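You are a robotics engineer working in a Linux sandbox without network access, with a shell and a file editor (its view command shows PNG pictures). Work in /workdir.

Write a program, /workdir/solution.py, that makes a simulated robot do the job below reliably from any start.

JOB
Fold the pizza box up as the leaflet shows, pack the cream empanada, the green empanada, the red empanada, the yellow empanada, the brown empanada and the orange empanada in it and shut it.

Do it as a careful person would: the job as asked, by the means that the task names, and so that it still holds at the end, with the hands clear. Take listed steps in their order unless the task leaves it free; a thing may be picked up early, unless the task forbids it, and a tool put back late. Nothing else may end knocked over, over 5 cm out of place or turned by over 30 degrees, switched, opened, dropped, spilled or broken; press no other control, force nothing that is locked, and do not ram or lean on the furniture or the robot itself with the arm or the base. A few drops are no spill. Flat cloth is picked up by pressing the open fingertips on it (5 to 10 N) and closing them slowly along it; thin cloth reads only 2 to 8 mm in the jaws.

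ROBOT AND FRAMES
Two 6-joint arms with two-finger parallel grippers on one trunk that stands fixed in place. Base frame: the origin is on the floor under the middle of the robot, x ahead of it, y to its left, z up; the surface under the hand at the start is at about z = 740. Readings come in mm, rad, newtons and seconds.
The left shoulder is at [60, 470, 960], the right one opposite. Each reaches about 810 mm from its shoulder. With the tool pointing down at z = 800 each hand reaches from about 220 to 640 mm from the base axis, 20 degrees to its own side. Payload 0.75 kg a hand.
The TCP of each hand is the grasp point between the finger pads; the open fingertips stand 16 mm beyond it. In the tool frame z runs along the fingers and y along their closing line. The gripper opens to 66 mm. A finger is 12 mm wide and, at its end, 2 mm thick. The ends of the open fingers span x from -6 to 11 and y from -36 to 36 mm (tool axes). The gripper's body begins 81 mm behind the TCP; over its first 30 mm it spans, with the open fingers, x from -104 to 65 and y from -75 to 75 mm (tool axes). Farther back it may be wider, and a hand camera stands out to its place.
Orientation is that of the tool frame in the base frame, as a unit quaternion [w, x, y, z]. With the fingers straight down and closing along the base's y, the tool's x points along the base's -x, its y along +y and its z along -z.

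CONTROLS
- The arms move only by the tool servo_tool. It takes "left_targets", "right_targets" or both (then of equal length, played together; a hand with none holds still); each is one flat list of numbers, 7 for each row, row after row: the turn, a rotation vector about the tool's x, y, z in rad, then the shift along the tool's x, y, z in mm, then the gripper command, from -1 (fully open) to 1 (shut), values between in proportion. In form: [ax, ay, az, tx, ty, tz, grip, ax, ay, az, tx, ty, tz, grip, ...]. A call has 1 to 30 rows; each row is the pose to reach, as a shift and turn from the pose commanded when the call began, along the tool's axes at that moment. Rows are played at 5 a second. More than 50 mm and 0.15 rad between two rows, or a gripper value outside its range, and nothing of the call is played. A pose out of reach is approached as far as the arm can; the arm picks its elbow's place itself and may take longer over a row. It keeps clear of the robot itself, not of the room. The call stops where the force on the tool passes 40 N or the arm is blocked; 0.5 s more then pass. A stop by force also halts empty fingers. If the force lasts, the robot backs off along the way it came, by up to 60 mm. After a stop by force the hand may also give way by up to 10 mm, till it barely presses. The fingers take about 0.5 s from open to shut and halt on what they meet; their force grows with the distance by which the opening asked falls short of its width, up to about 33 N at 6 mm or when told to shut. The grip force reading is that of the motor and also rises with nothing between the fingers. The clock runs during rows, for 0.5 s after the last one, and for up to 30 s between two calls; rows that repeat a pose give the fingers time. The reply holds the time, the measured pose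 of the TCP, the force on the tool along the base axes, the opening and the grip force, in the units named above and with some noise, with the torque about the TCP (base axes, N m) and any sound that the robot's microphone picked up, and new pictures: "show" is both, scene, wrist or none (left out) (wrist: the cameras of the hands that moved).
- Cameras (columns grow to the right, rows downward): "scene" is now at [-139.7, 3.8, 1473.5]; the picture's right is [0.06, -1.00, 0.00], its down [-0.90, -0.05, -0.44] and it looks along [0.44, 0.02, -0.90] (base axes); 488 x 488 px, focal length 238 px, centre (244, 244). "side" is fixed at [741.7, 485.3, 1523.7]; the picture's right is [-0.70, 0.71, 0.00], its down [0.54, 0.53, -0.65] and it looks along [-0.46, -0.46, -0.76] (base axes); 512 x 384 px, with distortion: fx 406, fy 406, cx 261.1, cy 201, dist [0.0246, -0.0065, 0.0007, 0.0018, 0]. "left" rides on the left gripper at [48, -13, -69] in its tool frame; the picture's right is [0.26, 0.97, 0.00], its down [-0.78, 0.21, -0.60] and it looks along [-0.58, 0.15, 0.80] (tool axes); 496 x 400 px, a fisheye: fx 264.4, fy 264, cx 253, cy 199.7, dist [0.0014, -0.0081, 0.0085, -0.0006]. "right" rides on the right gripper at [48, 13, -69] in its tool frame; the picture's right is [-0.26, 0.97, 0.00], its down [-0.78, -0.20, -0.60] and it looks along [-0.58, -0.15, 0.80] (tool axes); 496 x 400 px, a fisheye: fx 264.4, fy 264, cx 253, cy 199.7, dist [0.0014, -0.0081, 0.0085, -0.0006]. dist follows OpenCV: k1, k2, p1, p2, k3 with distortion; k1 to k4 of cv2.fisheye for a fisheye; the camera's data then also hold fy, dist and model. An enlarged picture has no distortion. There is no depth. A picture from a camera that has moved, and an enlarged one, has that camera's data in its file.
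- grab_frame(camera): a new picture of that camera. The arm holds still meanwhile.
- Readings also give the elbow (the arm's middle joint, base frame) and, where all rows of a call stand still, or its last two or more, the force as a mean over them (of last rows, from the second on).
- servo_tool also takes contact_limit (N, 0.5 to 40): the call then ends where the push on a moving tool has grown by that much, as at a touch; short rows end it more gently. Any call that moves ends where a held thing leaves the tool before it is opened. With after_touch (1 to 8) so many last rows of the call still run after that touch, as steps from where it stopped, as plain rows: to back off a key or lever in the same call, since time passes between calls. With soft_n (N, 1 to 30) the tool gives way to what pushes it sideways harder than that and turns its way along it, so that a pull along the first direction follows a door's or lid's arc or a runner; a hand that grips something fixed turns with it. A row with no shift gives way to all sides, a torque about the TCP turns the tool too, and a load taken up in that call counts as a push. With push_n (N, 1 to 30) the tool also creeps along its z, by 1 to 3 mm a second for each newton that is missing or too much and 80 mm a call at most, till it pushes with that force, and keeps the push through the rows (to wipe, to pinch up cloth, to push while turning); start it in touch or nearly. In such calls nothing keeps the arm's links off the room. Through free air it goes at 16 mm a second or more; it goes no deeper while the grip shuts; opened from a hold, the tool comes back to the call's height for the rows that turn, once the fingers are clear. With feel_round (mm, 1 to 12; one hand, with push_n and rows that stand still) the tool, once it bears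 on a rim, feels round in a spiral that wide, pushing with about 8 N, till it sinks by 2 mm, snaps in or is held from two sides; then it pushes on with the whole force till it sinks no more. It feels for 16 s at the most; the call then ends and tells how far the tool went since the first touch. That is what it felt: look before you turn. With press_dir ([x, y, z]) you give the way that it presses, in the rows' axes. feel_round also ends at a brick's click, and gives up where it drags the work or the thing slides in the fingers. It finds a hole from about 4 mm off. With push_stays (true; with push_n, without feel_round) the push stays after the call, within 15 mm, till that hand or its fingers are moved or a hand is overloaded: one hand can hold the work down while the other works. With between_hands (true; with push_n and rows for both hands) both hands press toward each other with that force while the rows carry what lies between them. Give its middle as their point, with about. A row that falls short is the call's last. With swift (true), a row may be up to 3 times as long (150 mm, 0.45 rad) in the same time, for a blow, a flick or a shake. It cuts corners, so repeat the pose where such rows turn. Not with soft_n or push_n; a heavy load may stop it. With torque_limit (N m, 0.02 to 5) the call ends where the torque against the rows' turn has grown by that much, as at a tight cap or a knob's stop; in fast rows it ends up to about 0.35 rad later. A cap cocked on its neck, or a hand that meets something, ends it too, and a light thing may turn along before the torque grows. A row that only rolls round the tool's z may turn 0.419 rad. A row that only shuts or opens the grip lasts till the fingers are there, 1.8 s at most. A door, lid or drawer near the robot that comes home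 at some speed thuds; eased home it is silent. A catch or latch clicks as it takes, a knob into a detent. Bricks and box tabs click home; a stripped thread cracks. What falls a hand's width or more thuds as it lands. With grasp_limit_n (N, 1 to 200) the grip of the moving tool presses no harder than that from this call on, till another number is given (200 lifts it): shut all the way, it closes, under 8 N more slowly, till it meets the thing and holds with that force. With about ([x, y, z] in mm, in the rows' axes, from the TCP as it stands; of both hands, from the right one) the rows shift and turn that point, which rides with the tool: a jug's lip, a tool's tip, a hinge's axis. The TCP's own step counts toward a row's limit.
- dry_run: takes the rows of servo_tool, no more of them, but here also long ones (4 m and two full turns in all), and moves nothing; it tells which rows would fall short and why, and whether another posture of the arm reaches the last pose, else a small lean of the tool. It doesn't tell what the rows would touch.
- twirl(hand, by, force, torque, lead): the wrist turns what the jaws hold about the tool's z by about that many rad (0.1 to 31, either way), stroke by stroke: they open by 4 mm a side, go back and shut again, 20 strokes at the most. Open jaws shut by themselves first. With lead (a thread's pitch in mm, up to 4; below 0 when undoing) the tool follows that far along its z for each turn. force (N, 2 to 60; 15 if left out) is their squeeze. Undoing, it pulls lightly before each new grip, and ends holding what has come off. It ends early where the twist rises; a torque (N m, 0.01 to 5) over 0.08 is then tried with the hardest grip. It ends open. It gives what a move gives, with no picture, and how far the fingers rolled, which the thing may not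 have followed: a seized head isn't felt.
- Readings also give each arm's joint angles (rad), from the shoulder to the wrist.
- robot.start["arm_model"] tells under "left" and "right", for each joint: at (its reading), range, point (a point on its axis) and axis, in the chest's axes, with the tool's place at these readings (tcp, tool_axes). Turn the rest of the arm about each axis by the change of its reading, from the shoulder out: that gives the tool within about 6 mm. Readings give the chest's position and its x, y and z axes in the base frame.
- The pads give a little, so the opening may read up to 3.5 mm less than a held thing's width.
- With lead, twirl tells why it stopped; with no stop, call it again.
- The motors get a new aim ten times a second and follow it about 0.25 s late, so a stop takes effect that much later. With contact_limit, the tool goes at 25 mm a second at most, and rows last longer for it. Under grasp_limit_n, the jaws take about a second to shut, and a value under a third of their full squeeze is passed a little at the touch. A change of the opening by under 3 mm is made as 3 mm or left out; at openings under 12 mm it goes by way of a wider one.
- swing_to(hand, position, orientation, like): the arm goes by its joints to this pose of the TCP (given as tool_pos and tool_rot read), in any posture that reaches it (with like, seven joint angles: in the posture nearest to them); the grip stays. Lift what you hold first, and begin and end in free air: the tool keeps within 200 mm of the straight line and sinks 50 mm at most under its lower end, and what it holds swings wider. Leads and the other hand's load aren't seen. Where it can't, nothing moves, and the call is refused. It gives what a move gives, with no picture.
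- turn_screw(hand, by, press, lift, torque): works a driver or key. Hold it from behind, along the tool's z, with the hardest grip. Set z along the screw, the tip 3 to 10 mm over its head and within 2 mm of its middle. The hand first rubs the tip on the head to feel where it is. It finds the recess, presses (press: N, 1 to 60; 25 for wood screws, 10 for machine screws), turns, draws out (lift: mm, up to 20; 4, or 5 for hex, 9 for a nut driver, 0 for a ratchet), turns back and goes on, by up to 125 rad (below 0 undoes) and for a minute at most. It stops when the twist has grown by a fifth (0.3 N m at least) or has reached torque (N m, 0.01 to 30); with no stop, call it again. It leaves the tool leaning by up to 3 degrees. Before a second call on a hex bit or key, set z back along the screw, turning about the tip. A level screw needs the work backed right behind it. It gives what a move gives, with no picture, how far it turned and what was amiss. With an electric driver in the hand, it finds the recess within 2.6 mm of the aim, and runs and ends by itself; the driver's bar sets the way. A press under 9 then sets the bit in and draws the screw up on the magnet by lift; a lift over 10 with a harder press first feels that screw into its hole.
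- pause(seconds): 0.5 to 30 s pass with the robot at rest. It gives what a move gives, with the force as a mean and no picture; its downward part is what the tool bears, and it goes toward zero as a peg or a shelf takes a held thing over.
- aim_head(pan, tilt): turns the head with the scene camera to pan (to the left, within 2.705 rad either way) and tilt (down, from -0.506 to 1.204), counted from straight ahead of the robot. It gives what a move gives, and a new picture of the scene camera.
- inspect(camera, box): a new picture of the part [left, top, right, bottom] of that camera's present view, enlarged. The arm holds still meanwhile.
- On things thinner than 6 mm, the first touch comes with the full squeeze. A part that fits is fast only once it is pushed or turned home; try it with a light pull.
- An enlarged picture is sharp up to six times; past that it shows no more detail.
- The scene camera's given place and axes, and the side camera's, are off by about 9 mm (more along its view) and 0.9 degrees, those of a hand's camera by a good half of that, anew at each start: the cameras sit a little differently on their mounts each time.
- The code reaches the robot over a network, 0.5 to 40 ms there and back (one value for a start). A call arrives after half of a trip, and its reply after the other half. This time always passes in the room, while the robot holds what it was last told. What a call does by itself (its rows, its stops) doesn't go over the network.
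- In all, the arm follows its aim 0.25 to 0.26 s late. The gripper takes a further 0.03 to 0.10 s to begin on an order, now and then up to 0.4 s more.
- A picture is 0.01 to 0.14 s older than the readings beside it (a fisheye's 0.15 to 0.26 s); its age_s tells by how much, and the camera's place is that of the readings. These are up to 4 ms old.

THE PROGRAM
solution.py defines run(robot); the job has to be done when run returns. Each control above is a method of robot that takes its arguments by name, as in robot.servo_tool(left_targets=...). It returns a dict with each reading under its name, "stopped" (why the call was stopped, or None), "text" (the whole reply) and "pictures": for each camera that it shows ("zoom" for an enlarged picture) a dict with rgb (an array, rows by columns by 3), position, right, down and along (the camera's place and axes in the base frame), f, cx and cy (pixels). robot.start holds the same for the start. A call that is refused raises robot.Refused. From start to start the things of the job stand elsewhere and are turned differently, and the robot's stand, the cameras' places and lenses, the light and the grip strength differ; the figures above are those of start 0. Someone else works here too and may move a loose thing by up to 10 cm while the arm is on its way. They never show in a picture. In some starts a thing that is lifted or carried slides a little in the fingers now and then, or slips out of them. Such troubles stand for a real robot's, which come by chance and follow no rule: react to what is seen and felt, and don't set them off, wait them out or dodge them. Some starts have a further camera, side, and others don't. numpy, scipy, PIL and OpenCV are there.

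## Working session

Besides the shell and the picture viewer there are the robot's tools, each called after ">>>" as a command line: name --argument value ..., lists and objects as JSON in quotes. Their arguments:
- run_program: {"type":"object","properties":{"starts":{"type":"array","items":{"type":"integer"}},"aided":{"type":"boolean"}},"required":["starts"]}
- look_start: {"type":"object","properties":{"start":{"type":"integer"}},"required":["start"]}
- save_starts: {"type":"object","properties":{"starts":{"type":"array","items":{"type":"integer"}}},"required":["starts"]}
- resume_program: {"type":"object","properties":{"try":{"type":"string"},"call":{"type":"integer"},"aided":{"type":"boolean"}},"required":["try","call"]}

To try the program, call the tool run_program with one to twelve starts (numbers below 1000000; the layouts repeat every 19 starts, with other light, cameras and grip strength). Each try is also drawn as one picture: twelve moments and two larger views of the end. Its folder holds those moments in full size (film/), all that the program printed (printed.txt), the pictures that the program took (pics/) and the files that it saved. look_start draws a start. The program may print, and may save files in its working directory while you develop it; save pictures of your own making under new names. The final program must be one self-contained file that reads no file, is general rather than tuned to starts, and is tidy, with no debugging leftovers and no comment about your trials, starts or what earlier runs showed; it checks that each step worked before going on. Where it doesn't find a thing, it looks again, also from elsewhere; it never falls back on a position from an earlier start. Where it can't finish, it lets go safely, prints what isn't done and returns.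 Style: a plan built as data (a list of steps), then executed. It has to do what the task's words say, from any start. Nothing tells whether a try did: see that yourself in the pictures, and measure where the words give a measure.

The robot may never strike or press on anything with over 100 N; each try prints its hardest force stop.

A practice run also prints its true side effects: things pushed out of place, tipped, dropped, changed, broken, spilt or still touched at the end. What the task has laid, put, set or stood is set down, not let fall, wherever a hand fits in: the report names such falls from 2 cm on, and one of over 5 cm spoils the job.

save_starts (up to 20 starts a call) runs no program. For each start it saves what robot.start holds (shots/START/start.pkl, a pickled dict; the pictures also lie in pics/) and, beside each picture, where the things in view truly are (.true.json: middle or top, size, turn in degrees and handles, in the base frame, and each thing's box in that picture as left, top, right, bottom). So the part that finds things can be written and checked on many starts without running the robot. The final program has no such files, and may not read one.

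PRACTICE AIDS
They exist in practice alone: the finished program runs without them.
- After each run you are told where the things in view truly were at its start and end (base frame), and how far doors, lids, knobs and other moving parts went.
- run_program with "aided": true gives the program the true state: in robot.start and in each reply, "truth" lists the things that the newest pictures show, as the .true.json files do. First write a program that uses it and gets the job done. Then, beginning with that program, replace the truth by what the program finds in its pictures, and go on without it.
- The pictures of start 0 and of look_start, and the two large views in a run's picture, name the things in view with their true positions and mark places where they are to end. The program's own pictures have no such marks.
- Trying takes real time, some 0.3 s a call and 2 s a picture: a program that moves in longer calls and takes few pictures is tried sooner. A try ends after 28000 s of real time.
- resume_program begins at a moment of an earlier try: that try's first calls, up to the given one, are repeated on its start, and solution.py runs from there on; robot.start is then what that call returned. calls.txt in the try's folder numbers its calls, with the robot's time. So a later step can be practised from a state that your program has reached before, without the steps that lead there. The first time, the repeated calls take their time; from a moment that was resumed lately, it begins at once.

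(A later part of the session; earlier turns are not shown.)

```bash
cd /workdir; cat src/d_fold.py; cat src/g_plan.py; sed -n 1,45p src/b_see.py
```

```text
# ---------------------------------------------------------------- raising a flap that lies on the table

# name: the crease, the panel whose edge the finger works on, and a point of that edge
FLAPS = {
    'far back ear': ('far back ear', 'far back ear', (128, -158)),
    'far corner': ('far side', 'far back ear', (148, -138)),
    'far side': ('far side', 'far side', (149, -20)),
    'near front ear': ('near front ear', 'near front ear', (-128, 163)),
    'near corner': ('near side', 'near front ear', (-148, 140)),
    'near side': ('near side', 'near side', (-149, 45)),
    'inner': ('inner', 'inner', (0, 207.3)),
    'front': ('front', 'top', (0, 161.4)),
    'far wing': ('far wing', 'far wing', (137, -295)),
    'near wing': ('near wing', 'near wing', (-137, -295)),
}


class Flap:
    """Folds with one hand: one fingertip holds the card down inside the crease, the other works on the flap's edge."""

    def __init__(self, box, name):
        self.box, self.arm, self.name = box, box.rig.right, name
        self.crease, self.panel, self.edge = FLAPS[name]
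        self.way, self.tall = PANELS[self.crease][2], 35 * (name == 'front')
        self.raised = 200 * sind(box.angles['back']) * ('wing' in name)
        self.locate()
        self.home, choices = None, []
        for self.inner, self.cant in itertools.product((1, -1), (9, -9, 20, -20)):
            poses = [self.pose(0, lean, 46) for lean in range(-8, 49, 7)]
            ease, posture = self.arm.ease(poses)
            choices.append((min(ease, .35) + .01 * ease - .003 * abs(self.cant) - .2 * (not poses[0].clears_platform()),
                            self.inner, self.cant, posture))
        ease, self.inner, self.cant, self.posture = max(choices, key=first)
        if ease < -.3:
            raise Stuck(f'the {name} is out of reach')

    def locate(self):
        """Finds the place on the crease that lies across from the edge's point; returns the angle at which that point stands."""
        (R, t), way = panel_frames({**self.box.angles, 'back': 0, 'lid': 0})[self.panel], rz(self.way)
        edge = R @ vec(*self.edge, -CARD / 2) + t
        out, _, rise = (edge - vec(*PANELS[self.crease][1], -CARD / 2)) @ way
        self.place, self.width = (edge - out * way[:, 0])[:2], np.hypot(out, rise)
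        self.site = self.at_crease()
        return bearing((out, rise))

    def at_crease(self):
        return self.box.site_for(self.arm).sub((*self.place, 0), self.way)

    def attitude(self, lean):
        """The tool is canted and skewed a little so that the lowest corner of the outer finger leads."""
        return ry(-lean) @ rz(-9 * np.sign(self.cant)) @ rx(self.cant) @ rz(90 * self.inner) @ DOWN

    def pose(self, inside, lean, w, press=0, pull=0, moment=0, jaw=None, z=0):
        return self.site.pose((-inside, 0, z + 5 * abs(sind(self.cant))), self.attitude(lean), w, self.inner,
                              (-pull, 0, -press), (0, -moment, 0), jaw)

    def sight(self):
        """Returns the angle at which the flap's edge stands."""
        self.box.sight(self.arm, self.place, rz(self.way) @ self.attitude(0), self.posture, 170 + self.raised / 2)
        angle = self.locate()
        self.home = self.box.site.origin if self.home is None else self.home
        return angle

    def hover(self, inside, z):
        self.arm.go(self.pose(inside, 0, OPEN, z=z + self.raised + self.tall), free=True)
        if not self.box.look(self.arm, (3, 3, 2, .7, .7, .5), .32):
            raise Stuck('the box is not where it was')
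        self.site = self.at_crease()

    def settle(self, pose):
        """Takes the place where the inner fingertip has come to rest as the place that this pose meant."""
        shift = self.arm.now().tip(self.inner) - pose.tip(self.inner)
        self.site.origin, self.arm.goal = self.site.origin + shift, pose.moved(shift)

    def land(self, inside, lean):
        self.arm.go(self.pose(inside, lean, OPEN, z=7), free=True)
        self.arm.stick = .5
        self.press_down(inside, lean, OPEN)

    def press_down(self, inside, lean, w):
        for z in range(0, -18, -3):
            self.arm.go(self.pose(inside, lean, w, 13, z=z), step=5)
            if self.arm.force()[2] > 8:
                break
        self.settle(self.pose(inside, lean, w, 13))

    def lean(self):
        across = (self.arm.now().R[:, 1] * -self.inner) @ self.site.tilt @ self.site.axes
        return bearing(across[::2]) - bearing((self.attitude(0)[:, 1] * -self.inner)[::2])

    def share(self):
        """The part of the hand's push that the inner fingertip bears."""
        force, moment = self.arm.force() @ self.site.axes, self.arm.read('moment') @ self.site.axes
        return .5 + (1000 * moment[1] + TIP[2] * force[0]) / max(force[2], 10) / self.arm.now().w

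    def catch(self, inside):
        """Slides the outer fingertip over the table till it pushes the blank, then sets the inner one down; returns the lean."""
        arm = self.arm

        def sliding(out, lean=-8, z=0, press=0, pull=0):
            return self.pose(inside - out, lean, OPEN, press, pull, -press * OPEN / 1000, z=z - CARD - OPEN * sind(lean))
        arm.go(sliding(9, z=7), free=True)
        arm.stick = .5
        for z in range(0, -18, -3):
            arm.go(sliding(9, z=z, press=8), step=5)
            if arm.force()[2] > 6:
                break
        self.site.origin[2] += arm.now().p[2] - sliding(9).p[2]
        arm.go(sliding(9, press=7, pull=5), sliding(-6, press=7, pull=5), step=4)
        self.settle(sliding(-6, press=7))
        self.log = 'c'  # DEV
        arm.go(sliding(-6, -6.5, press=16), rows=2)
        for lean in np.arange(-5, 3, .7):
            arm.go(self.pose(inside + 6, lean, OPEN, 30, moment=-.8), rows=2)
            if self.share() > .45:
                break
        self.log += ' %.1f:%.2f' % (lean, self.share())  # DEV
        self.settle(self.pose(inside, lean, OPEN, 30, moment=-.8))
        return lean

    def stroke(self, angle):
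        """Pinches the flap's edge and rolls the hand inward, so that the edge is carried up on the pad.

        A stiff crease needs more push on the edge than one fingertip's friction gives, so the blank is dragged along as well."""
        arm, n = self.arm, self.width
        rise, inside = n * sind(angle), OPEN - n * cosd(angle)
        push, grip, dragged = (20, 10, 4) if self.name.endswith(' ear') else (26, 14, 13) if angle > 8 else (29, 15, 17)

        def span(roll):
            return inside * cosd(roll) + np.sqrt(max(n * n - (rise + inside * sind(roll)) ** 2, 1)) - 2 * sind(roll)

        def rolled(roll, squeeze=14):
            w = span(roll) + slack
            return self.pose(inside + min(roll, dragged), level + roll, w, press, min(2 * roll, .7 * dragged),
                             min(dragged / 20 - .4, roll / 5 - .8), w - squeeze)
        self.hover(inside - 9, 25 + rise)
        level = self.catch(inside)
        press, done, slack = 30, 0, -1
        arm.go(rolled(0, 5), rows=4, grasp_limit_n=min(grip, 11))
        self.log += ' w%.0f g%.0f F%.0f,%.0f' % (arm.now().w, arm.grip(), *(arm.force() @ self.site.axes)[::2])  # DEV
        for roll in (4, 10, 19, 30, 44)[:4 if 'corner' in self.name else 5]:
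            force = (arm.force() - arm.rub() + arm.rub(rolled(done), rolled(roll))) @ self.site.axes
            press += np.clip(push - 2 * (roll > 25) - force[2], -8, 7 if done < 5 else 3)
            slack = arm.now().w - span(done)
            stopped = arm.go(*map(rolled, np.linspace(done + .3, roll, 3)), jaw_step=70, grasp_limit_n=min(grip, 9 + roll if roll < 25 else 11))
            self.log += ' |%.0f w%.0f g%.0f F%.0f,%.0f' % (roll, arm.now().w - span(roll), arm.grip(), *(arm.force() @ self.site.axes)[::2])  # DEV
            if stopped or arm.grip() < 3:
                break
            done = roll
        self.let_go(inside)

    def flatten(self, angle, end):
        """Closes the jaws over a flap that stands high enough to slide up the pad."""
        n = self.width
        inside = 60 - n * cosd(angle) - angle / 15
        flat = end > 170 and inside > n + 4.5
        inside = min(n + 7 if flat else 38, inside)
        self.hover(inside, 16 + n * sind(angle))
        self.land(inside, 0)
        self.log = ''  # DEV
        self.press_over(inside, angle, min(end, 155 if flat else 165), flat)
        self.let_go(inside)

    def press_over(self, inside, angle, end, flat=False):
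        """Closes the jaws and leans in, so that the outer pad lays the flap over; flat presses it right down."""
        arm, n, base, way = self.arm, self.width, self.site.origin, []
        drift = .15 * self.site.axes[:, 0]
        for fold in np.linspace(angle, end, 21):
            lean = np.clip(fold - 45, 0, 42) if self.tall else np.clip((fold - 65) * .8, 0, 40)
            lean = max(lean, min(.6 * (fold - angle), 1.3 * (46 - angle), 20))
            self.site.origin = base + drift * lean
            on_edge = n * sind(fold - lean) > inside * sind(lean) and fold - lean < 90
            w = inside * cosd(lean) + n * cosd(fold - lean) if on_edge else 0
            w = min(max(w, inside * sind(fold) / sind(fold - lean) * (fold - lean > 45)), OPEN)
            way.append(self.pose(inside, lean, w - 3 * (fold < 80), 22, 8))
        stopped = arm.go(*way, grasp_limit_n=200)
        self.log += 'flatten to %.0f d%.0f w%.0f/%.0f g%.0f F%.0f,%.0f' % (end, inside, arm.now().w, arm.goal.w, arm.grip(), *(arm.force() @ self.site.axes)[::2])  # DEV
        for lean in (25, 15, 5) if flat and (not stopped or 'held thing' in stopped) else ():
            self.site.origin = base + drift * lean
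            arm.go(self.pose(inside, lean, 21, 24, 3))

    def let_go(self, inside):
        """Opens the jaws, slides the blank back to where it lay at first and lifts the hand."""
        arm, lean, w = self.arm, self.lean(), self.arm.now().w
        self.settle(self.pose(inside, lean, w, 7))
        arm.go(arm.goal, rows=2)
        arm.stick, lean = 1, max(lean, 25) if w < 30 else lean
        way = [self.pose(inside, lean, min(OPEN, w + 15), 10), self.pose(inside, 10, OPEN, 12)]
        self.site.origin = vec(*(self.at_crease().origin + self.home - self.box.site.origin)[:2], self.site.origin[2]) + 3 * self.site.axes[:, 0]
        arm.go(*way, self.pose(inside, 6, OPEN, 12, -4), self.pose(inside, 0, OPEN, z=3),
               self.pose(inside, 0, OPEN, z=self.width + 15 + self.raised + self.tall), step=18, jaw_step=7, turn_step=7, free=True, grasp_limit_n=200)


def fold(box, name, wanted, end=0):
    """Bends a flap over as far as the end angle, again and again till it stays at the wanted one."""
    flap = Flap(box, name)
    angle = flap.sight()
    for _ in range(6):
        if box.angles[flap.crease] > wanted:
            return
        low = angle < 22 or not end
        for crease in {flap.crease, flap.panel}:
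            box.doubts[crease] = (max(box.angles[crease] - 20, 0), min(box.angles[crease] + (44 if low else 76), 115))
        if name == 'front':
            box.doubts.update(top=(0, 24), inner=(40, 110))
        if 'side' in name and not low:
            box.doubts[FLAPS[name.replace('side', 'corner')][1]] = (0, 70)
        if low:
            flap.stroke(angle)
        else:
            flap.flatten(angle, end)
        before, angle = angle, flap.sight()
        log(name, flap.log, '=> %.0f' % angle, brief())  # DEV
        if before > wanted - 8 and end:
            end += 8
    if box.angles[flap.crease] <= wanted:
        raise Stuck(f'the {name} does not stay up')


# ---------------------------------------------------------------- turning an ear in

class Ear:
    """One fingertip holds the floor down beside the side wall; the other sweeps the ear round its upright crease.

    The sweep and the way back are given as the direction from the one fingertip to the other, and the opening."""

    ANCHOR = vec(85, 65, 0)
    SWEEP = ((30, 66), (50, 66), (70, 66), (85, 60), (100, 50), (110, 39), (120, 28), (126, 18), (130, 9))
    BACK = ((115, 35), (85, 66))

    def __init__(self, box, name):
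        self.box, self.arm, self.name, self.side = box, box.rig.right, name, PANELS[name][0]
        self.mirror = vec(1 if 'far' in name else -1, 1 if 'front' in name else -1, 1)
        self.anchor, self.site, choices = self.ANCHOR * self.mirror, box.site_for(self.arm), []
        for self.inner in (1, -1):
            ease, posture = self.arm.ease([self.pose(*to) for to in self.SWEEP])
            facing = self.attitude(30)[:, 0] @ (self.mirror * Y)
            choices.append((min(ease, .3) + .1 * facing, self.inner, posture))
        _, self.inner, self.posture = max(choices, key=first)

    def attitude(self, way, lean=7):
        return rz(bearing(rz(way)[:, 0] * self.mirror)) @ ry(-lean) @ rz(90 * self.inner) @ DOWN

    def pose(self, way, w, press=0, z=0):
        return self.site.pose(self.anchor + Z * z, self.attitude(way), w, self.inner, (0, 0, -press))

    def sight(self):
        self.site = self.box.sight(self.arm, self.anchor[:2], self.attitude(60, 0), self.posture)
        return self.box.angles[self.name]

    def path(self, angle):
        return self.SWEEP[0 if angle < 15 else 1 if angle < 35 else 2:]

    def sweep(self, angle):
        arm, way = self.arm, self.path(angle)
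        arm.go(self.pose(*way[0], z=70), free=True)
        if not self.box.look(arm):
            raise Stuck('the box is not where it was')
        self.site = self.box.site_for(arm)
        self.box.doubts[self.name] = (max(angle - 20, 0), 116)
        self.box.doubt(self.side, 8, 8)
        arm.go(self.pose(*way[0], z=7), free=True)
        for z in range(0, -15, -3):
            arm.go(self.pose(*way[0], 12, z), step=5)
            if arm.force()[2] > 8:
                break
        shift = arm.now().tip(self.inner) - self.pose(*way[0]).tip(self.inner)
        self.site.origin = self.site.origin + shift
        arm.goal = self.pose(*way[0], 12)
        arm.go(*(self.pose(*to, 21) for to in way), jaw_step=4.5, turn_step=4.5)
        self.log = 'land %s w%.0f g%.0f F%s' % (shift @ self.site.axes, arm.now().w, arm.grip(), np.round(arm.force() @ self.site.axes))  # DEV
        arm.go(*(self.pose(*to, 15) for to in self.BACK), *(self.pose(*self.BACK[-1], z=z) for z in (4, 80)), jaw_step=8, free=True)


class Tuck(Ear):
    """Folds a turned-in ear flat against its wall; the holding fingertip stands beyond the ear's end."""

    ANCHOR = vec(39, 86, 0)
    SWEEP = [(bearing(v), norm(v)) for v in (vec(62.4 - (39.5 + a / 27) * sind(a), 17.1 + (39.5 + a / 27) * cosd(a))
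                                             for a in range(40, 180, 15))]
    BACK = SWEEP[8:1:-2]

    def path(self, angle):
        return self.SWEEP


def turn_in(box, method, name, wanted):
    ear = method(box, name)
    angle = ear.sight()
    for _ in range(3):
        if angle > wanted:
            return
        ear.sweep(angle)
        angle = ear.sight()
        log(name, ear.log, '=> %.0f' % angle)  # DEV
    if angle <= wanted:
        raise Stuck(f'the {name} does not stay in')


# ---------------------------------------------------------------- the plan

Step = collections.namedtuple('Step', 'name need act arguments', defaults=[()])

AT_FRONT = [(-45, 135), (-10, 115)]
AT_LID = [(-60, -370), (70, -370)]


def side_steps(side, end, beyond):
    """The long crease is too stiff to start from flat, so the side is first lifted by a raised ear."""
    ear, corner, edge = (vec(*FLAPS[f'{side} {part}'][2]) for part in (f'{end} ear', 'corner', 'side'))
    out = np.sign(edge) * (1, 0)
    need = Need([corner + beyond * out, edge + beyond * out], clear=[(-out[0] * u, v) for u, v in ((135, 160), (147, -200), (147, -340))],
                firm=[corner + 9 * out, edge + 9 * out, ear * (1, 1.07)])
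    return [Step(f'lift the {side} {end} ear', need, fold, (f'{side} {end} ear', 12)),
            Step(f'start the {side} side', need, fold, (f'{side} corner', 9)),
            Step(f'raise the {side} side', need, fold, (f'{side} side', 70, 156))]


def wing_steps(side, e, wrist):
    flat = Need([(e * 180, v) for v in (-315, -275)], clear=[(-e * 128, v) for v in (100, -100, -350)], firm=[(e * 100, -295)])
    return [Step(f'bend the {side} wing up', Need([(e * 160, -310), wrist]), bend, (f'{side} wing', 28, 112)),
            Step(f'fold the {side} wing in', flat, fold, (f'{side} wing', 87, 180))]


PLAN = [
    Step('find the blank', None, survey),
    Step('draw the blank clear of the sheet', None, free_blank),
    *side_steps('far', 'back', 9),
    *side_steps('near', 'front', 19),
    Step('turn the near front ear in', Need([(-148, 65)]), turn_in, (Ear, 'near front ear', 62)),
    Step('turn the near back ear in', Need([(-148, -65)]), turn_in, (Ear, 'near back ear', 56)),
    Step('turn the far back ear in', Need([(148, -65)]), turn_in, (Ear, 'far back ear', 56)),
    Step('turn the far front ear in', Need([(148, 65)]), turn_in, (Ear, 'far front ear', 62)),
    Step('crease the inner wall', Need([(-20, 218), (20, 218)]), fold, ('inner', 78, 169)),
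    Step('raise the front wall', Need([(-20, 172), (20, 172)]), fold, ('front', 42, 105)),
    Step('roll the front wall over', Need([(130, 70), (-70, 0)], AT_FRONT), roll_over),
    Step('tuck the far back ear in', Need([(135, -86), (-50, -86)]), turn_in, (Tuck, 'far back ear', 86)),
    Step('tuck the near back ear in', Need([(-110, -86), (70, -86)]), turn_in, (Tuck, 'near back ear', 86)),
    Step('bend the back wall up', Need([(-60, -140), (70, -140)], AT_FRONT + [(-45, 60)]), tip_tray),
    *wing_steps('far', 1, (215, -465)),
    *wing_steps('near', -1, (-190, -400)),
    Step('fold the flap in', Need([*AT_LID, (0, -490)]), bend, ('flap', 46, 118)),
    Step('raise the back wall', Need(AT_LID, AT_FRONT), raise_back),
    Step('slide the box to the sheet', Need([(-90, -60), (-90, 60), (70, -60), *AT_LID], AT_FRONT + [(0, -44)], stretch=.25), Box.search),
    *(Step(f'pack the {colour} empanada', None, pack, (colour,)) for colour in COLOURS),
    Step('shut the lid', None, shut),
]
TRIES = 4


def run(robot):
    rig = Rig(robot)
    box = Box(rig)
    for number, step in enumerate(PLAN):
        for attempt in range(TRIES):
            try:
                begin(box, step, attempt)  # DEV
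                if attempt and box.table:
                    box.search()
                    box.table = Table(box.head.whole(), box.site.origin) if step.need else box.table
                if step.need:
                    arrange(box, [later.need for later in PLAN[number:] if later.need])
                step.act(box, *step.arguments)
                break
            except (Stuck, robot.Refused) as trouble:
                reason = trouble
                log('TROUBLE', trouble)  # DEV
                for arm in rig.arms[::-1]:
                    arm.withdraw()
        else:
            print(f'Stopped, because {reason}. Not done: ' + '; '.join(step.name for step in PLAN[number:]) + '.')
            break
    for arm in rig.arms:
        arm.park()
    finish(box)  # DEV

# ---------------------------------------------------------------- the blank: origin on its floor, y toward the front wall

# name: parent, a point of the crease, the way out from the crease, outline
PANELS = {
    'floor': (None, None, None, [(-101.4, -106.6), (101.4, -106.6), (101.4, 106.6), (-101.4, 106.6)]),
    'front': ('floor', (0, 106.6), 90, [(102, 106.6), (102, 154.7), (-102, 154.7), (-102, 106.6)]),
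    'top': ('front', (0, 154.7), 90, [(99, 154.7), (99, 161.4), (-99, 161.4), (-99, 154.7)]),
    'inner': ('top', (0, 161.4), 90, [(99, 161.4), (96.5, 207.3), (-96.5, 207.3), (-99, 161.4)]),
    'back': ('floor', (0, -106.6), -90, [(102, -106.6), (102, -155), (-102, -155), (-102, -106.6)]),
    'lid': ('back', (0, -155), -90, [(97, -155), (97, -358), (-97, -358), (-97, -155)]),
    'flap': ('lid', (0, -358), -90, [(92.5, -358), (81, -398), (-81, -398), (-92.5, -358)]),
}
for _side, _e in (('far', 1), ('near', -1)):
    for _name, _parent, _point, _way, _outline in (
            ('side', 'floor', (101.4, 0), 90 - 90 * _e, [(101.4, 103.1), (149, 103.1), (149, -103.1), (101.4, -103.1)]),
            ('front ear', _side + ' side', (0, 103.1), 90, [(105, 103.1), (105, 163), (138, 163), (148, 142), (148, 103.1)]),
            ('back ear', _side + ' side', (0, -103.1), -90, [(105, -103.1), (105, -158), (138, -158), (148, -139), (148, -103.1)]),
            ('wing', 'lid', (97, 0), 90 - 90 * _e, [(97, -161), (114, -171), (137, -204), (137, -337), (97, -351)])):
        PANELS[f'{_side} {_name}'] = (_parent, (_point[0] * _e, _point[1]), _way, [(x * _e, y) for x, y in _outline])


def panel_frames(angles):
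    """The turn and shift that take each panel from the flat blank to its folded place."""
    frames = {'floor': (np.eye(3), np.zeros(3))}
    for name, (parent, point, way, _) in PANELS.items():
        if parent:
            (R, t), Q, p = frames[parent], turn(rz(way) @ -Y, angles.get(name, 0)), vec(*point, -CARD / 2)
            frames[name] = (R @ Q, R @ (p - Q @ p) + t)
    return frames


def lineage(name):
    return [name] + lineage(PANELS[name][0]) if name else []


def blank_pieces():
    """The creases, cut edges and slots in short pieces: the panel of each, the one across it, its middle and its run."""
    lines = [('floor', 'floor', (37.5 * e, 100), (74.5 * e, 100)) for e in (1, -1)]
    for name, (parent, _, _, outline) in PANELS.items():
        if parent:
            lines.append((parent, name, outline[-1], outline[0]))
            for a, b in zip(outline, outline[1:]):
                middle = (vec(*a) + b) / 2
                if not any(p == name and abs((middle - q) @ rz(way)[:2, 0]) < .1 for p, q, way, _ in PANELS.values()):
```

```bash
cd /workdir; cat src/c_box.py; sed -n '/^def find_all/,$p' src/f_pack.py
```

```text
# ---------------------------------------------------------------- the box as it is known

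FRONT, MIDDLE, BACK = vec(0, 106.6, 0), vec(0, -90, 0), vec(0, -106.6, -CARD / 2)


class Head:
    """The scene camera, kept on the work."""

    def __init__(self, rig):
        self.rig, self.Q, self.shift = rig, np.eye(3), np.zeros(3)
        rig.call('aim_head', pan=-.3, tilt=.9)
        self.whole()

    def whole(self):
        self.picture = self.rig.call('grab_frame', camera='scene')['pictures']['scene']
        return View(self.picture, self.shift, self.Q)

    def zoom(self, place, radius):
        view = View(self.picture, self.shift, self.Q)
        half = radius * self.picture['f'] / ((place - view.p) @ view.R[:, 2])
        at = np.clip(view.pixels(place), half, len(view.rgb) - half)
        reply = self.rig.call('inspect', camera='scene', box=[int(v) for v in (*at - half, *at + half)])
        return View(reply['pictures']['zoom'], self.shift, self.Q)

    def correct(self, sketch, site):
        """Puts the camera's place right, given where the blank that it saw truly lies."""
        Q = site.axes @ sketch.B.T
        self.Q, self.shift = Q @ self.Q, Q @ (self.shift - sketch.c) + site.origin


class Box:
    """Where the blank lies and how its creases stand. doubts holds the range of each crease that has to be measured anew."""

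    def __init__(self, rig):
        self.rig, self.head, self.table = rig, Head(rig), None
        self.site, self.angles, self.doubts = Site(vec(400, -280, TABLE + CARD)), dict.fromkeys(PANELS, 0), {}
        self.empanadas, self.vacant = {}, []

    def site_for(self, arm):
        return Site(self.site.origin + arm.error[:3], self.site.axes, expr(arm.error[3:]))

    def fit(self, view, c, B, pivot, spread, count=1200):
        unknown = [name for name, (low, high) in self.doubts.items() if high - low > 24]
        loose = {name: 2.5 for name, angle in self.angles.items() if angle > 5 and name not in unknown}
        return fit_blank(view, c, B, self.angles, pivot, spread, loose, unknown, count)

    def track(self, at=MIDDLE, radius=340, spread=(14, 14, .5, .2, .2, 3.5)):
        """Follows the box with the scene camera; returns the sketch that fits, if one does."""
        place = self.site.world(at)
        sketch = self.fit(self.head.zoom(place, radius), self.site.origin, self.site.axes, place, spread, 2400)
        if sketch.match() < .48:
            return None
        self.site = Site(vec(*sketch.c[:2], TABLE + CARD), rz(bearing(sketch.B[:, 0])))
        return sketch

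    def search(self):
        """Takes the hands out of the way and looks for the box all over the table."""
        for arm in self.rig.arms:
            arm.park()
        place = self.site.world(MIDDLE)
        sketch = self.table and self.track()
        for radius in (520, 420, 640):
            if not sketch:
                view = self.head.zoom(place, radius)
                best = max((self.fit(view, place - rz(yaw) @ MIDDLE, rz(yaw), place, (90, 130, .1, .05, .05, 5), 6000)
                            for yaw in range(-60, 61, 12)), key=Sketch.merit)
                self.site = Site(best.c, best.B)
                sketch = self.track() if self.table else self.track(spread=(8, 8, 12, .7, .7, 2))
        if not sketch:
            raise Stuck('the box is not to be seen')
        self.measure(sketch, keep_doubts=True)
        return sketch

    def look(self, arm, spread=(5, 5, 3, 1.3, 1.3, 1), least=.42):
        """Learns from this hand's camera how far its reading is off; returns the sketch that fits, if one does."""
        view, tip, error = arm.view(), arm.now().tip(), arm.likely_error()
        tilt, spread = expr(error[3:]), spread if arm.errors else (16, 16, 8, 3, 3, 3.5)
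        sketch = self.fit(view, tip + tilt @ (self.site.origin + error[:3] - tip), tilt @ self.site.axes, tip, spread, 200 * spread[0])
        if sketch.match() < least:
            return None
        origin = tip - self.site.axes @ ((tip - sketch.c) @ sketch.B)
        arm.note_error(np.r_[origin - self.site.origin, logr(sketch.B @ self.site.axes.T)])
        return sketch

    def measure(self, *sketches, keep_doubts=False):
        """Gives each doubtful crease the angle that fits these pictures best."""
        found, names = {}, [name for name in PANELS if name in self.doubts]
        for i, name in enumerate(names):
            tried = np.arange(self.doubts[name][0], self.doubts[name][1] + 1, 2)
            merits = [sum(Sketch(k.view, k.c, k.B, {**k.angles, **found, name: angle}, names[i + 1:]).merit() for k in sketches)
                      for angle in tried]
            weights = np.exp(np.array(merits) - max(merits)) * (np.abs(tried - tried[np.argmax(merits)]) < 7)
            found[name] = np.average(tried, weights=weights)
        self.angles.update(found)
        self.doubts = self.doubts if keep_doubts else {}
        self.rig.overhead = TABLE + max(150, self.outline()[:, 2].max() + 75)

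    def doubt(self, name, down, up):
        self.doubts[name] = (self.angles[name] - down, self.angles[name] + up)

    def outline(self):
        return folded_pieces(panel_frames(self.angles))[0][::4]

    def sight(self, arm, at, R, posture=None, high=170):
        """Finds the box from above a place on it, with the tool turned as it will work there; returns that hand's site."""
        for back, higher in ((50, 0), (60, 10), (100, 40)):
            place = vec(*at, high + higher) + R[:, 0] * (1, 1, 0) * back
            arm.travel(self.site_for(arm).pose(place, R, OPEN), posture)
            far = self.track(vec(0, np.clip(at[1], -240, 30), 0), 240)
            near = self.look(arm, (8, 8, 4, 1.5, 1.5, 1.5), .42 if far else .54)
            if near:
                self.measure(*filter(None, (far, near)))
                return self.site_for(arm)
            if not far:
                break
        raise Stuck('the box is not where it was')


def survey(box):
    """Finds the flat blank, sets the scene camera right by it and by the right hand's view of it, and maps the table."""
    arm, sketch = box.rig.right, box.search()
    ray = sketch.c - sketch.view.p
    box.site.origin = sketch.c + ray * (TABLE + CARD - sketch.c[2]) / ray[2]
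    box.head.correct(sketch, box.site)
    box.sight(arm, MIDDLE[:2], DOWN)
    shift = arm.errors.pop()[1] * (1, 1, 0, 0, 0, 0)
    box.site.origin, box.head.shift = box.site.origin + shift[:3], box.head.shift + shift[:3]
    arm.note_error(arm.error - shift)
    arm.park()
    box.table = Table(box.head.whole(), box.site.origin)


# ---------------------------------------------------------------- sliding the box to where a step has room and reach

# Places on the blank: to which the right hand must get, where the left one works, into which the work shoves the card,
# and under which there must be table. stretch is what each mm of the left arm's stretching counts.
Need = collections.namedtuple('Need', 'right left clear firm stretch', defaults=[(), (), (), .04])


def placed(places, points):
    """Where these points of the blank lie for each of its places (x, y, turn)."""
    (x, y, yaw), (u, v) = places.T[..., None], np.array(points, float).T[:2]
    return np.stack([x + u * cosd(yaw) - v * sind(yaw), y + u * sind(yaw) + v * cosd(yaw)], -1)


def strain(box, places, need, spare=0):
    """How badly each place suits the hands, in mm of room or reach that are lacking."""
    tips = placed(places, need.right)
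    reach = norm(tips - box.rig.right.points[0][:2])
    lacks = [16 - box.table.room(tips, True), 226 - tips[..., 0], reach - 565, 225 - reach]
    lacks += [-box.table.room(placed(places, need.clear), True)] if need.clear else []
    lacks += [4 - box.table.room(placed(places, need.firm))] if need.firm else []
    total = sum(np.maximum(lack.max(1) + spare, 0) for lack in lacks)
    if need.left:
        tips = placed(places, need.left)
        reach = norm(tips - box.rig.left.points[0][:2]).max(1)
        total += (np.maximum(spare - box.table.room(tips, True).min(1), 0) + np.maximum(reach - 640, 0) * need.stretch
                  + np.maximum(reach - 690, 0) / 8 + np.maximum(np.abs(places[:, 2]) - 12 + spare / 2, 0))
    return total


def crowding(box, places, spare=0):
    """How far, in each place, the box would run into other things or hang over the table's edge."""
    lacks = [3 - box.table.room(placed(places, box.outline()), True), 50 - box.table.room(placed(places, [(0, 0), (0, -200)]))]
    return sum(np.maximum(lack.max(1) + spare, 0) for lack in lacks)


def drag(box, to):
    """Presses on the card and slides it, unturned, till its origin is at this place."""
    arm = box.rig.right
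    shoulder = arm.points[0][:2]

    def awkward(at):
        ends = box.site.world(at)[:2] + [(0, 0), to - box.site.origin[:2]]
        return np.abs(norm(ends - shoulder) - 390).max() + 3 * max(290 - ends[:, 0].min(), 0)
    start = min((vec(u, v, 0) for u in (0, -35, 35) for v in (-50, 0, 30)), key=awkward)
    site = box.sight(arm, start[:2], DOWN)
    here, yaw = box.site.origin[:2], bearing(box.site.axes[:, 0])

    def scraping(via):
        places = np.r_[np.linspace(here, via, 6), np.linspace(via, to, 6)]
        return crowding(box, np.c_[places, [yaw] * 12], 5).max() + (norm(via - here) + norm(to - via)) / 20
    via = min(((here + to) / 2, vec(here[0], to[1]), vec(to[0], here[1])), key=scraping)
    middle, end = (start + box.site.local(vec(*at, TABLE + CARD)) for at in (via, to))
    arm.go(site.pose(start + Z * 20, DOWN, 10), free=True)
    down = Z * site.local(arm.touch(site.pose(start + Z * 8, DOWN, 10)).tip())[2]
    arm.go(*(site.pose(at + down, DOWN, 10, force=unit(b - a + Z / 99) * 5 - Z * 14) for a, b in ((start, middle), (middle, end)) for at in (a, b)),
           site.pose(end + down, DOWN, 10), site.pose(end + Z * 20, DOWN, 10), step=12)
    arm.go(site.pose(end + Z * 150, DOWN, 10), free=True)
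    if not box.track():
        box.search()


def swivel(box, wall, yaw):
    """Pinches a standing side wall and turns the box about the middle of its floor."""
    arm, (_, place, way, _) = box.rig.right, PANELS[wall]

    def pose(site, roll, up, w, by=0):
        angle = box.angles[wall]
        return site.sub((0, 0, 0), by).sub((place[0], -30, 0), way).pose(
            (up * cosd(angle), 0, up * sind(angle)), ry(87 - angle) @ rz(roll) @ DOWN, w, jaw=0 if w == CARD else w)
    turns = np.linspace(0, yaw - bearing(box.site.axes[:, 0]), 7)
    (_, posture), roll = max(((arm.ease([pose(box.site, roll, 20, CARD, by) for by in turns]), roll) for roll in (90, -90)),
                             key=lambda choice: choice[0][0])
    site = box.sight(arm, (place[0] - 20 * cosd(way), -30), rz(way + roll) @ DOWN, posture)
    arm.go(pose(site, roll, 70, 36), pose(site, roll, 22, 30), free=True)
    arm.go(pose(site, roll, 22, CARD), rows=4)
    arm.go(*(pose(site, roll, 22, CARD, by) for by in turns), turn_step=3)
    arm.go(*(pose(site, roll, up, 30, turns[-1]) for up in (22, 70)), rows=3, free=True)
    box.site = box.site.sub((0, 0, 0), turns[-1])
    arm.go(Pose(box.site.world((0, 0, 170)), arm.goal.R, OPEN), free=True)
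    if not box.track():
        box.search()


def arrange(box, needs):
    """Brings the box to where the first of these needs is met, and as many as may be of those that follow."""
    walls = [name for name in ('far side', 'near side') if box.angles[name] > 55]
    spots = grid(np.arange(260, 580, 8), np.arange(-540, -30, 8), 0).reshape(-1, 3)
    for _ in range(7):
        here = vec(*box.site.origin[:2], bearing(box.site.axes[:, 0]))
        places = np.concatenate([spots + Z * yaw for yaw in (here[2], *(range(-24, 25, 4) if walls else ()))])
        way = norm((places - here)[:, :2]) / 400 + .6 * (places[:, 2] != here[2]) + np.abs(places[:, 2]) / 40
        later = sum(np.minimum(strain(box, places, need, 8), 30) * .04 * .7 ** i for i, need in enumerate(needs[1:4]))
        goal = places[(strain(box, places, needs[0], 10) + crowding(box, places, 8) + way + later).argmin()]
        both = np.array([here, goal])
        now, then = strain(box, both, needs[0]) + crowding(box, both)
        if now < then + 2 or (norm(goal - here) < 9 and goal[2] == here[2]):
            return
        if abs(goal[2] - here[2]) > 3:
            def trouble(wall):
                need = Need([(PANELS[wall][1][0] * 1.45, -30)])
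                return norm((spots - here)[:, :2]) / 4 + sum(strain(box, spots + Z * yaw, need) + crowding(box, spots + Z * yaw)
                                                             for yaw in np.linspace(here[2], goal[2], 3))
            wall = min(walls, key=lambda name: trouble(name).min())
            goal[:2] = spots[trouble(wall).argmin(), :2]
            if norm((goal - here)[:2]) < 16:
                swivel(box, wall, goal[2])
                continue
        drag(box, goal[:2])
    raise Stuck('the box could not be slid into reach')
def find_all(box):
    whole = box.head.whole()
    middle = np.median([spot(whole, name, vec(470, 100), 250)[1] for name in COLOURS], 0)
    view = box.head.zoom(middle, 220)
    return {name: spot(view, name, middle, 150)[1] for name in COLOURS}


def free_blank(box):
    """If the sheet lies on the blank's end, the left hand holds it between the empanadas while the right one draws the blank out."""
    def covered():
        return -box.table.room(np.array([box.site.world((u, 207, 0)) for u in range(-96, 97, 12)]), True).min()
    arm, depth = box.rig.left, covered()
    if depth > 0:
        empanadas = np.array(list(find_all(box).values()))
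        places = empanadas.mean(0) + grid(*[np.arange(-44, 45, 4)] * 2, 0).reshape(-1, 3)
        place = max(places, key=lambda at: norm(empanadas - at).min() + box.site.local(at)[1] / 10)
        R = rx(-12) @ DOWN
        arm.travel(ROOM.pose(place + Z * 110, R, 0))
        arm.go(ROOM.pose(place + Z * 25, R, 0), free=True)
        arm.bear(arm.touch(ROOM.pose(place + Z * 6, R, 0, force=-12 * Z), 35))
        drag(box, box.site.world((0, -depth - 35, 0))[:2])
        arm.go(ROOM.pose(place + Z * 110, R, 0), free=True)
        box.search()
        box.table = Table(box.head.whole(), box.site.origin)
        if covered() > 0:
            raise Stuck('the sheet still lies on the blank')


def find(box, colour):
    """Where an empanada lies and the way of its straight edge, as the scene camera shows it."""
    for arm in box.rig.arms:
        arm.park()
    box.empanadas = box.empanadas or find_all(box)
    near = box.empanadas[colour]
    for within, least in ((24, .28), (130, .33), (300, .33)):
        score, place, way = spot(box.head.zoom(near, max(within + 60, 200)), colour, near, within)
        log('find', colour, within, '%.2f' % score, place, way, nearest(place))  # DEV
        if score > least:
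            box.empanadas[colour] = place
            return place, way
    raise Stuck(f'the {colour} empanada is not to be seen')


def plan_carry(box, place, way, slot, turned=90):
    """The hand, its posture and its turns at the empanada and at the slot that make the easiest carry; None if there is none."""
    for least, (lean, cant, skew) in itertools.product((.14, .06), HOLDS):
        choices = []
        for arm, flip, flop in itertools.product(box.rig.arms, (0, 180), (0, 180)):
            at_slot = rz(turned + flop) @ rx(cant) @ ry(-min(lean, 30)) @ DOWN
            start = ROOM.pose(place, rz(way + flip + skew) @ rx(cant) @ ry(-lean) @ DOWN, OPEN)
            end = box.site.pose(slot, at_slot, OPEN)
            if start.clears_platform() and end.clears_platform():
                ease, posture = arm.ease([start, *(start.blend(end, t).moved(Z * CARRY) for t in (0, .33, .67, 1)), end])
                choices.append((min(ease, .4 - norm(logr(start.R.T @ end.R)) / 50), arm, posture, start.R, at_slot, slot))
        if choices and max(map(first, choices)) > least:
            return max(choices, key=first)[1:]
    return None


def plan_relay(box, place, way):
    """A carry to the free place on the sheet that is nearest to the right arm, and turned for that arm's longest reach."""
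    shoulder = box.site.local(box.rig.right.points[0])
    slot = min((box.site.local(at) * (1, 1, 0) + Z for at in [place, *box.vacant]), key=lambda at: norm(at - shoulder))
    return plan_carry(box, place, way, slot, bearing(slot - shoulder))


def carry(box, colour, way, arm, posture, at_pick, in_box, slot):
    place, site = box.empanadas[colour], Site(arm.error[:3], tilt=expr(arm.error[3:]))
    arm.travel(site.pose(place + Z * 110, at_pick, OPEN), posture)
    site.tilt = expr(arm.likely_error()[3:])
    arm.go(site.pose(place + Z * 50, at_pick, OPEN), free=True)
    view, tip = arm.view(), arm.now().tip()
    view.R, view.p = site.tilt.T @ view.R, site.local(tip + (view.p - tip) @ site.tilt)
    score, place, seen = spot(view, colour, place, 26)
    log('near', colour, arm.name, '%.2f' % score, place, seen, nearest(place), 'lean %.0f' % np.degrees(np.arccos(-at_pick[2, 2])), slot)  # DEV
    if score < .28 or abs(sind(seen - way)) > .4:
        raise Stuck(f'the {colour} empanada is not where it was')
    R = rz(wrap(2 * (seen - way)) / 4) @ at_pick
    arm.go(site.pose(place + Z * 22, R, 62), site.pose(place + Z * 4, R, 62), step=12, free=True)
    rest = arm.touch(site.pose(place, R, 62), 15).moved(Z * 3)
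    grasp = Pose(rest.p, rest.R, 36, jaw=0)
    arm.go(rest, rows=2)
    arm.go(grasp, grasp, rows=5, jaw_step=OPEN, grasp_limit_n=SOFT_GRIP)
    log('   grasp', site.local(arm.now().tip()), 'w%.1f g%.1f' % (arm.now().w, arm.grip()))  # DEV
    site = box.site_for(arm)
    if (arm.now().w < 20 or arm.go(grasp.moved(Z * CARRY), step=14, carrying=True)
            or arm.go(site.pose(slot + Z * CARRY, in_box, 36, jaw=0), step=24, free=True, carrying=True) or arm.now().w < 20):
        raise Stuck(f'the {colour} empanada has slipped')
    if not box.look(arm, (8, 8, 3, 1, 1, 1), .4) and box.track(spread=(50, 50, .5, .2, .2, 6)):
        arm.go(box.site_for(arm).pose(slot + Z * CARRY, in_box, 36, jaw=0), step=24, free=True)
        box.look(arm, (8, 8, 3, 1, 1, 1), .4)
    site = box.site_for(arm)
    arm.go(*(site.pose(slot + Z * z, in_box, 36, jaw=0) for z in (CARRY - 15, 25)), step=14, free=True)
    arm.go(site.pose(slot + Z * 5, in_box, 36, jaw=0), step=7)
    log('   set', site.local(arm.now().tip()), 'w%.1f g%.1f' % (arm.now().w, arm.grip()), arm.force())  # DEV
    w = arm.now().w + 11
    box.empanadas[colour] = box.site.world(slot + Z * 7)
    arm.go(*(site.pose(slot + Z * z, in_box, w) for z in (5, 30, 110)), rows=3, free=True)


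def pack(box, colour):
    """Carries an empanada to its slot, by way of the last slot where no one hand reaches both it and its own."""
    for _ in range(4):
        place, way = find(box, colour)
        box.search()
        if norm((box.site.local(place) - SLOTS[colour])[:2]) < 16:
            return
        plan = plan_carry(box, place, way, SLOTS[colour]) or plan_carry(box, place, way, HAND_OVER) or plan_relay(box, place, way)
        if not plan:
            raise Stuck(f'the {colour} empanada is out of reach')
        carry(box, colour, way, *plan)
        box.vacant += [place] * bool(box.site.local(place)[1] > FRONT[1])
    raise Stuck(f'the {colour} empanada does not stay in its place')
```

```bash
cd /workdir; cat dev/u1.py; cat dev/l.sh; for s in 21 24 26 28 30 34 35; do echo == $s; grep -E "STEP (raise the (far|near) side|lift the near)|side flatten|stopped in" runs/117_start$s/log.txt | cut -c1-135 | head -14; done
```

```text
FALLBACK=True; LIMIT=5000; TRACE=('roll','back wall','shut','wing up','flap')
#!/bin/sh
# l.sh RUN from to [width]
awk -v a=$2 -v b=$3 '$1>=a && $1<=b' /workdir/runs/$1*/log.txt | sed 's/  */ /g; s/\. / /g; s/\.\]/]/g; s/\[ /[/g; s/(the readings are.*//; s/stopped in row/row/; s/the force on the tool passed its//' | cut -c1-${4:-190}
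== 21
115 STEP raise the far side  sim 158 real 261 [447 -403 6 t0] fs=17 fbe=29
153    ! stopped in row 1 (right hand): the force on the tool passed its limit at 40 N (the readings are from after the stop); the comm
158 far side flatten to 156 d16 w22/7 g27 F-7,34 => 50 [434 -405 11 t0] fs=53 fbe=28
171 far side flatten to 156 d26 w20/12 g23 F-4,34 => 53 [427 -396 5 t0] fs=57 fbe=26
184 far side flatten to 156 d28 w17/13 g22 F-1,33 => 59 [423 -390 1 t0] fs=62 fbe=24
199 far side flatten to 156 d32 w12/14 g0 F5,22 => 66 [421 -388 1 t0] fs=69 fbe=12
214 far side flatten to 156 d36 w16/16 g3 F4,20 => 72 [437 -393 0 t0] fs=75 fbe=11
214 STEP lift the near front ear  sim 308 real 507 [437 -393 0 t0] fs=75 fbe=11
272 STEP raise the near side  sim 391 real 640 [450 -398 3 t0] fs=74 ns=14 nfe=19 fbe=11
313 near side flatten to 156 d15 w37/7 g24 F14,36 => 32 [464 -396 4 t0] fs=74 ns=31 nfe=19 fbe=11'
319    ! stopped in row 14 (right hand): the held thing left the tool; the commanded pose is now the measured one
320    ! stopped in row 2 (right hand): the held thing left the tool; the commanded pose is now the measured one
325 near side flatten to 156 d18 w21/21 g6 F-4,5 => 46 [458 -404 1 t0] fs=74 ns=46 nfe=19 fbe=11'
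337 near side flatten to 156 d24 w12/11 g6 F8,18 => 58 [471 -407 -3 t0] fs=74 ns=59 nfe=18 fbe=11'
== 24
73 STEP raise the far side  sim 99 real 166 [484 -311 -39 t0] fs=16 fbe=21
112 far side flatten to 156 d17 w15/7 g15 F-2,37 => 55 [481 -305 -45 t0] fs=59 fbe=19
124 far side flatten to 156 d29 w17/13 g7 F3,27 => 73 [491 -312 -48 t0] fs=75 fbe=-2
124 STEP lift the near front ear  sim 179 real 301 [491 -312 -48 t0] fs=75 fbe=-2
181 STEP raise the near side  sim 252 real 414 [489 -323 -45 t0] fs=74 ns=13 nfe=16 fbe=-2
221 near side flatten to 156 d16 w6/7 g0 F3,24 => 66 [507 -323 -41 t0] fs=74 ns=68 nfe=8 fbe=-2'
233 near side flatten to 156 d36 w18/16 g11 F7,27 => 79 [494 -320 -39 t0] fs=74 ns=80 fbe=-2' nbe=-4
== 26
90 STEP raise the far side  sim 117 real 188 [393 -268 15 t0] fs=19 fbe=21 nbe=2
133 far side flatten to 156 d18 w6/8 g0 F5,24 => 66 [384 -278 14 t0] fs=68 fbe=10 nbe=2'
139    ! stopped in row 13 (right hand): the force on the tool passed its limit at 50 N (the readings are from after the stop); the com
145 far side flatten to 156 d36 w40/40 g0 F-2,0 => 66 [364 -287 18 t0] fs=68 fbe=10 nbe=2
151    ! stopped in row 12 (right hand): the force on the tool passed its limit at 48 N (the readings are from after the stop); the com
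157 far side flatten to 164 d36 w41/41 g0 F-2,-0 => 66 [367 -281 18 t0] fs=68 fbe=10
163    ! stopped in row 12 (right hand): the force on the tool passed its limit at 49 N (the readings are from after the stop); the com
169 far side flatten to 165 d36 w40/40 g1 F-0,2 => 63 [389 -269 16 t0] fs=65 fbe=10
175    ! stopped in row 13 (right hand): the force on the tool passed its limit at 50 N (the readings are from after the stop); the com
181 far side flatten to 165 d34 w39/39 g1 F0,4 => 66 [387 -269 16 t0] fs=68 fbe=10
181 STEP raise the far side 1 sim 254 real 404 [387 -269 16 t0] fs=68 fbe=10
197    ! stopped in row 14 (right hand): the force on the tool passed its limit at 47 N (the readings are from after the stop); the com
203 far side flatten to 156 d36 w40/40 g1 F1,2 => 66 [360 -286 20 t0] fs=68 fbe=10
209    ! stopped in row 12 (right hand): the force on the tool passed its limit at 48 N (the readings are from after the stop); the com
== 28
74 STEP raise the far side  sim 96 real 169 [355 -298 31 t0] fs=16 fbe=22
110    ! stopped in row 25 (right hand): the force on the tool passed its limit at 40 N (the readings are from after the stop); the com
118 far side flatten to 156 d16 w7/7 g3 F0,-1 => 62 [349 -314 37 t0] fs=64 fbe=12
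124    ! stopped in row 12 (right hand): the force on the tool passed its limit at 47 N (the readings are from after the stop); the com
130 far side flatten to 156 d33 w41/41 g1 F0,3 => 62 [336 -320 40 t0] fs=64 fbe=12
137    ! stopped in row 13 (right hand): the force on the tool passed its limit at 44 N (the readings are from after the stop); the com
143 far side flatten to 156 d34 w42/42 g1 F1,3 => 62 [336 -318 40 t0] fs=64 fbe=12
150    ! stopped in row 11 (right hand): the force on the tool passed its limit at 46 N (the readings are from after the stop); the com
156 far side flatten to 164 d34 w42/42 g1 F1,2 => 62 [339 -315 40 t0] fs=64 fbe=12
162    ! stopped in row 11 (right hand): the force on the tool passed its limit at 49 N (the readings are from after the stop); the com
168 far side flatten to 165 d34 w41/41 g1 F1,2 => 62 [337 -314 40 t0] fs=64 fbe=12
168 STEP raise the far side 1 sim 233 real 392 [337 -314 40 t0] fs=64 fbe=12
183    ! stopped in row 13 (right hand): the force on the tool passed its limit at 46 N (the readings are from after the stop); the com
189 far side flatten to 156 d34 w43/43 g1 F2,3 => 47 [327 -317 38 t0] fs=50 fbe=12
== 30
75 STEP raise the far side  sim 100 real 167 [359 -142 -2 t0] fs=16 fbe=20
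109    ! stopped in row 22 (right hand): the force on the tool passed its limit at 40 N (the readings are from after the stop); the com
115 far side flatten to 156 d15 w48/48 g0 F0,2 => 31 [352 -138 -9 t0] fs=34 fbe=20
122    ! stopped in row 23 (right hand): the held thing left the tool; the commanded pose is now the measured one
128 far side flatten to 156 d17 w10/10 g0 F-1,5 => 61 [354 -135 -13 t0] fs=64 fbe=9
140 far side flatten to 156 d33 w17/15 g10 F6,25 => 74 [351 -137 -16 t0] fs=76 fbe=-2
140 STEP lift the near front ear  sim 202 real 334 [351 -137 -16 t0] fs=76 fbe=-2
210 STEP raise the near side  sim 299 real 476 [393 -154 -14 t0] fs=76 ns=13 nfe=19 fbe=-2
251 near side flatten to 156 d18 w6/8 g0 F8,25 => 67 [397 -153 -14 t0] fs=76 ns=68 nfe=10 fbe=-2'
263 near side flatten to 156 d37 w18/17 g7 F7,26 => 77 [399 -152 -14 t0] fs=76 ns=78 nfe=-3 fbe=-2' nbe=-7
273    ! stopped in row 30 (right hand): the held thing left the tool; the commanded pose is now the measured one
506    ! stopped in row 22 (right hand): the held thing left the tool; the commanded pose is now the measured one
586    ! stopped in row 4 (left hand): the force on the tool passed its limit at 40 N (the readings are from after the stop); the comma
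606    ! stopped in row 2 (left hand): the force on the tool passed its limit at 46 N (the readings are from after the stop); the comma
== 34
86 STEP raise the far side  sim 117 real 191 [419 -201 -4 t0] fs=16 fbe=21
120    ! stopped in row 15 (right hand): the force on the tool passed its limit at 46 N (the readings are from after the stop); the com
126 far side flatten to 156 d17 w32/32 g1 F1,2 => 40 [407 -200 -6 t0] fs=46 fbe=21
132    ! stopped in row 19 (right hand): the held thing left the tool; the commanded pose is now the measured one
133    ! stopped in row 2 (right hand): the held thing left the tool; the commanded pose is now the measured one
138 far side flatten to 156 d21 w12/12 g7 F1,2 => 58 [411 -184 -17 t0] fs=61 fbe=16
150 far side flatten to 156 d31 w16/14 g9 F3,26 => 72 [420 -193 -19 t0] fs=75 fbe=4
150 STEP lift the near front ear  sim 215 real 356 [420 -193 -19 t0] fs=75 fbe=4
207 STEP raise the near side  sim 297 real 476 [420 -196 -16 t0] fs=74 ns=14 nfe=21 fbe=4
243    ! stopped in row 19 (right hand): the held thing left the tool; the commanded pose is now the measured one
249 near side flatten to 156 d18 w12/12 g0 F0,6 => 62 [426 -192 -14 t0] fs=74 ns=63 nfe=11 fbe=4'
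255    ! stopped in row 22 (right hand): the held thing left the tool; the commanded pose is now the measured one
261 near side flatten to 156 d34 w13/13 g3 F3,6 => 71 [440 -200 -14 t0] fs=74 ns=72 nfe=5 fbe=4'
736    ! stopped in row 3 (left hand): the force on the tool passed its limit at 40 N (the readings are from after the stop); the comma
== 35
98 STEP raise the far side  sim 123 real 212 [386 -292 -29 t0] fs=15 fbe=28
139 far side flatten to 156 d15 w8/7 g15 F1,29 => 56 [367 -297 -26 t0] fs=60 fbe=21
151 far side flatten to 156 d30 w16/13 g7 F8,20 => 71 [378 -296 -22 t0] fs=73 fbe=10
151 STEP lift the near front ear  sim 204 real 351 [378 -296 -22 t0] fs=73 fbe=10
204    ! stopped in row 2 (right hand): the force on the tool passed its limit at 48 N (the readings are from after the stop); the comm
209 STEP raise the near side  sim 279 real 465 [387 -306 -20 t0] fs=72 ns=11 nfe=18 fbe=10
243    ! stopped in row 22 (right hand): the force on the tool passed its limit at 40 N (the readings are from after the stop); the com
244    ! stopped in row 2 (right hand): the held thing left the tool; the commanded pose is now the measured one
249 near side flatten to 156 d16 w12/12 g4 F1,4 => 54 [392 -325 -26 t0] fs=72 ns=54 nfe=17 fbe=10'
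256    ! stopped in row 2 (right hand): the force on the tool passed its limit at 49 N (the readings are from after the stop); the comm
261 near side flatten to 156 d29 w13/13 g12 F7,36 => 66 [402 -331 -28 t0] fs=72 ns=68 fbe=10'
268    ! stopped in row 22 (right hand): the held thing left the tool; the commanded pose is now the measured one
274 near side flatten to 156 d37 w13/13 g3 F-1,7 => 75 [410 -332 -28 t0] fs=72 ns=76 nfe=-2 fbe=10' nbe=-6
609    ! stopped in row 3 (left hand): the force on the tool passed its limit at 42 N (the readings are from after the stop); the comma
```

```bash
cd /workdir; cat dev/off2.py; sed -n 122,126p runs/117_start28/calls.txt | cut -c1-300; ls runs/117_start28 | head -30 | tr '\n' ' '; ls runs/117_start28/film; nproc
```

```text
import glob,pickle,types
exec(''.join(open(f).read() for f in sorted(glob.glob('/workdir/src/[a-y]_*.py'))))
np.set_printoptions(precision=1, suppress=True, linewidth=220)
def log(*a): print(*a)
robot=types.SimpleNamespace(start=pickle.load(open('/workdir/shots/0/start.pkl','rb')))
rig=Rig(robot); box=object.__new__(Box); box.rig=rig; box.angles=dict.fromkeys(PANELS,0); box.doubts={}
122 168.3 s servo_tool
123 169.2 s servo_tool
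124 172.0 s servo_tool
125 172.9 s servo_tool
126 176.2 s servo_tool
calls.txt film film.png log.txt pics pics.txt printed.txt recs.pkl solution.py state_1132.pkl state_1275.pkl state_16.pkl state_168.pkl state_2.pkl state_251.pkl state_336.pkl state_369.pkl state_45.pkl state_452.pkl state_481.pkl state_562.pkl state_577.pkl state_606.pkl state_622.pkl state_638.pkl state_714.pkl state_74.pkl state_820.pkl state_960.pkl 00_0s.png
01_53s.png
02_101s.png
03_209s.png
04_370s.png
05_494s.png
06_681s.png
07_843s.png
08_1154s.png
09_1518s.png
10_1683s.png
11_1777s.png
2
```

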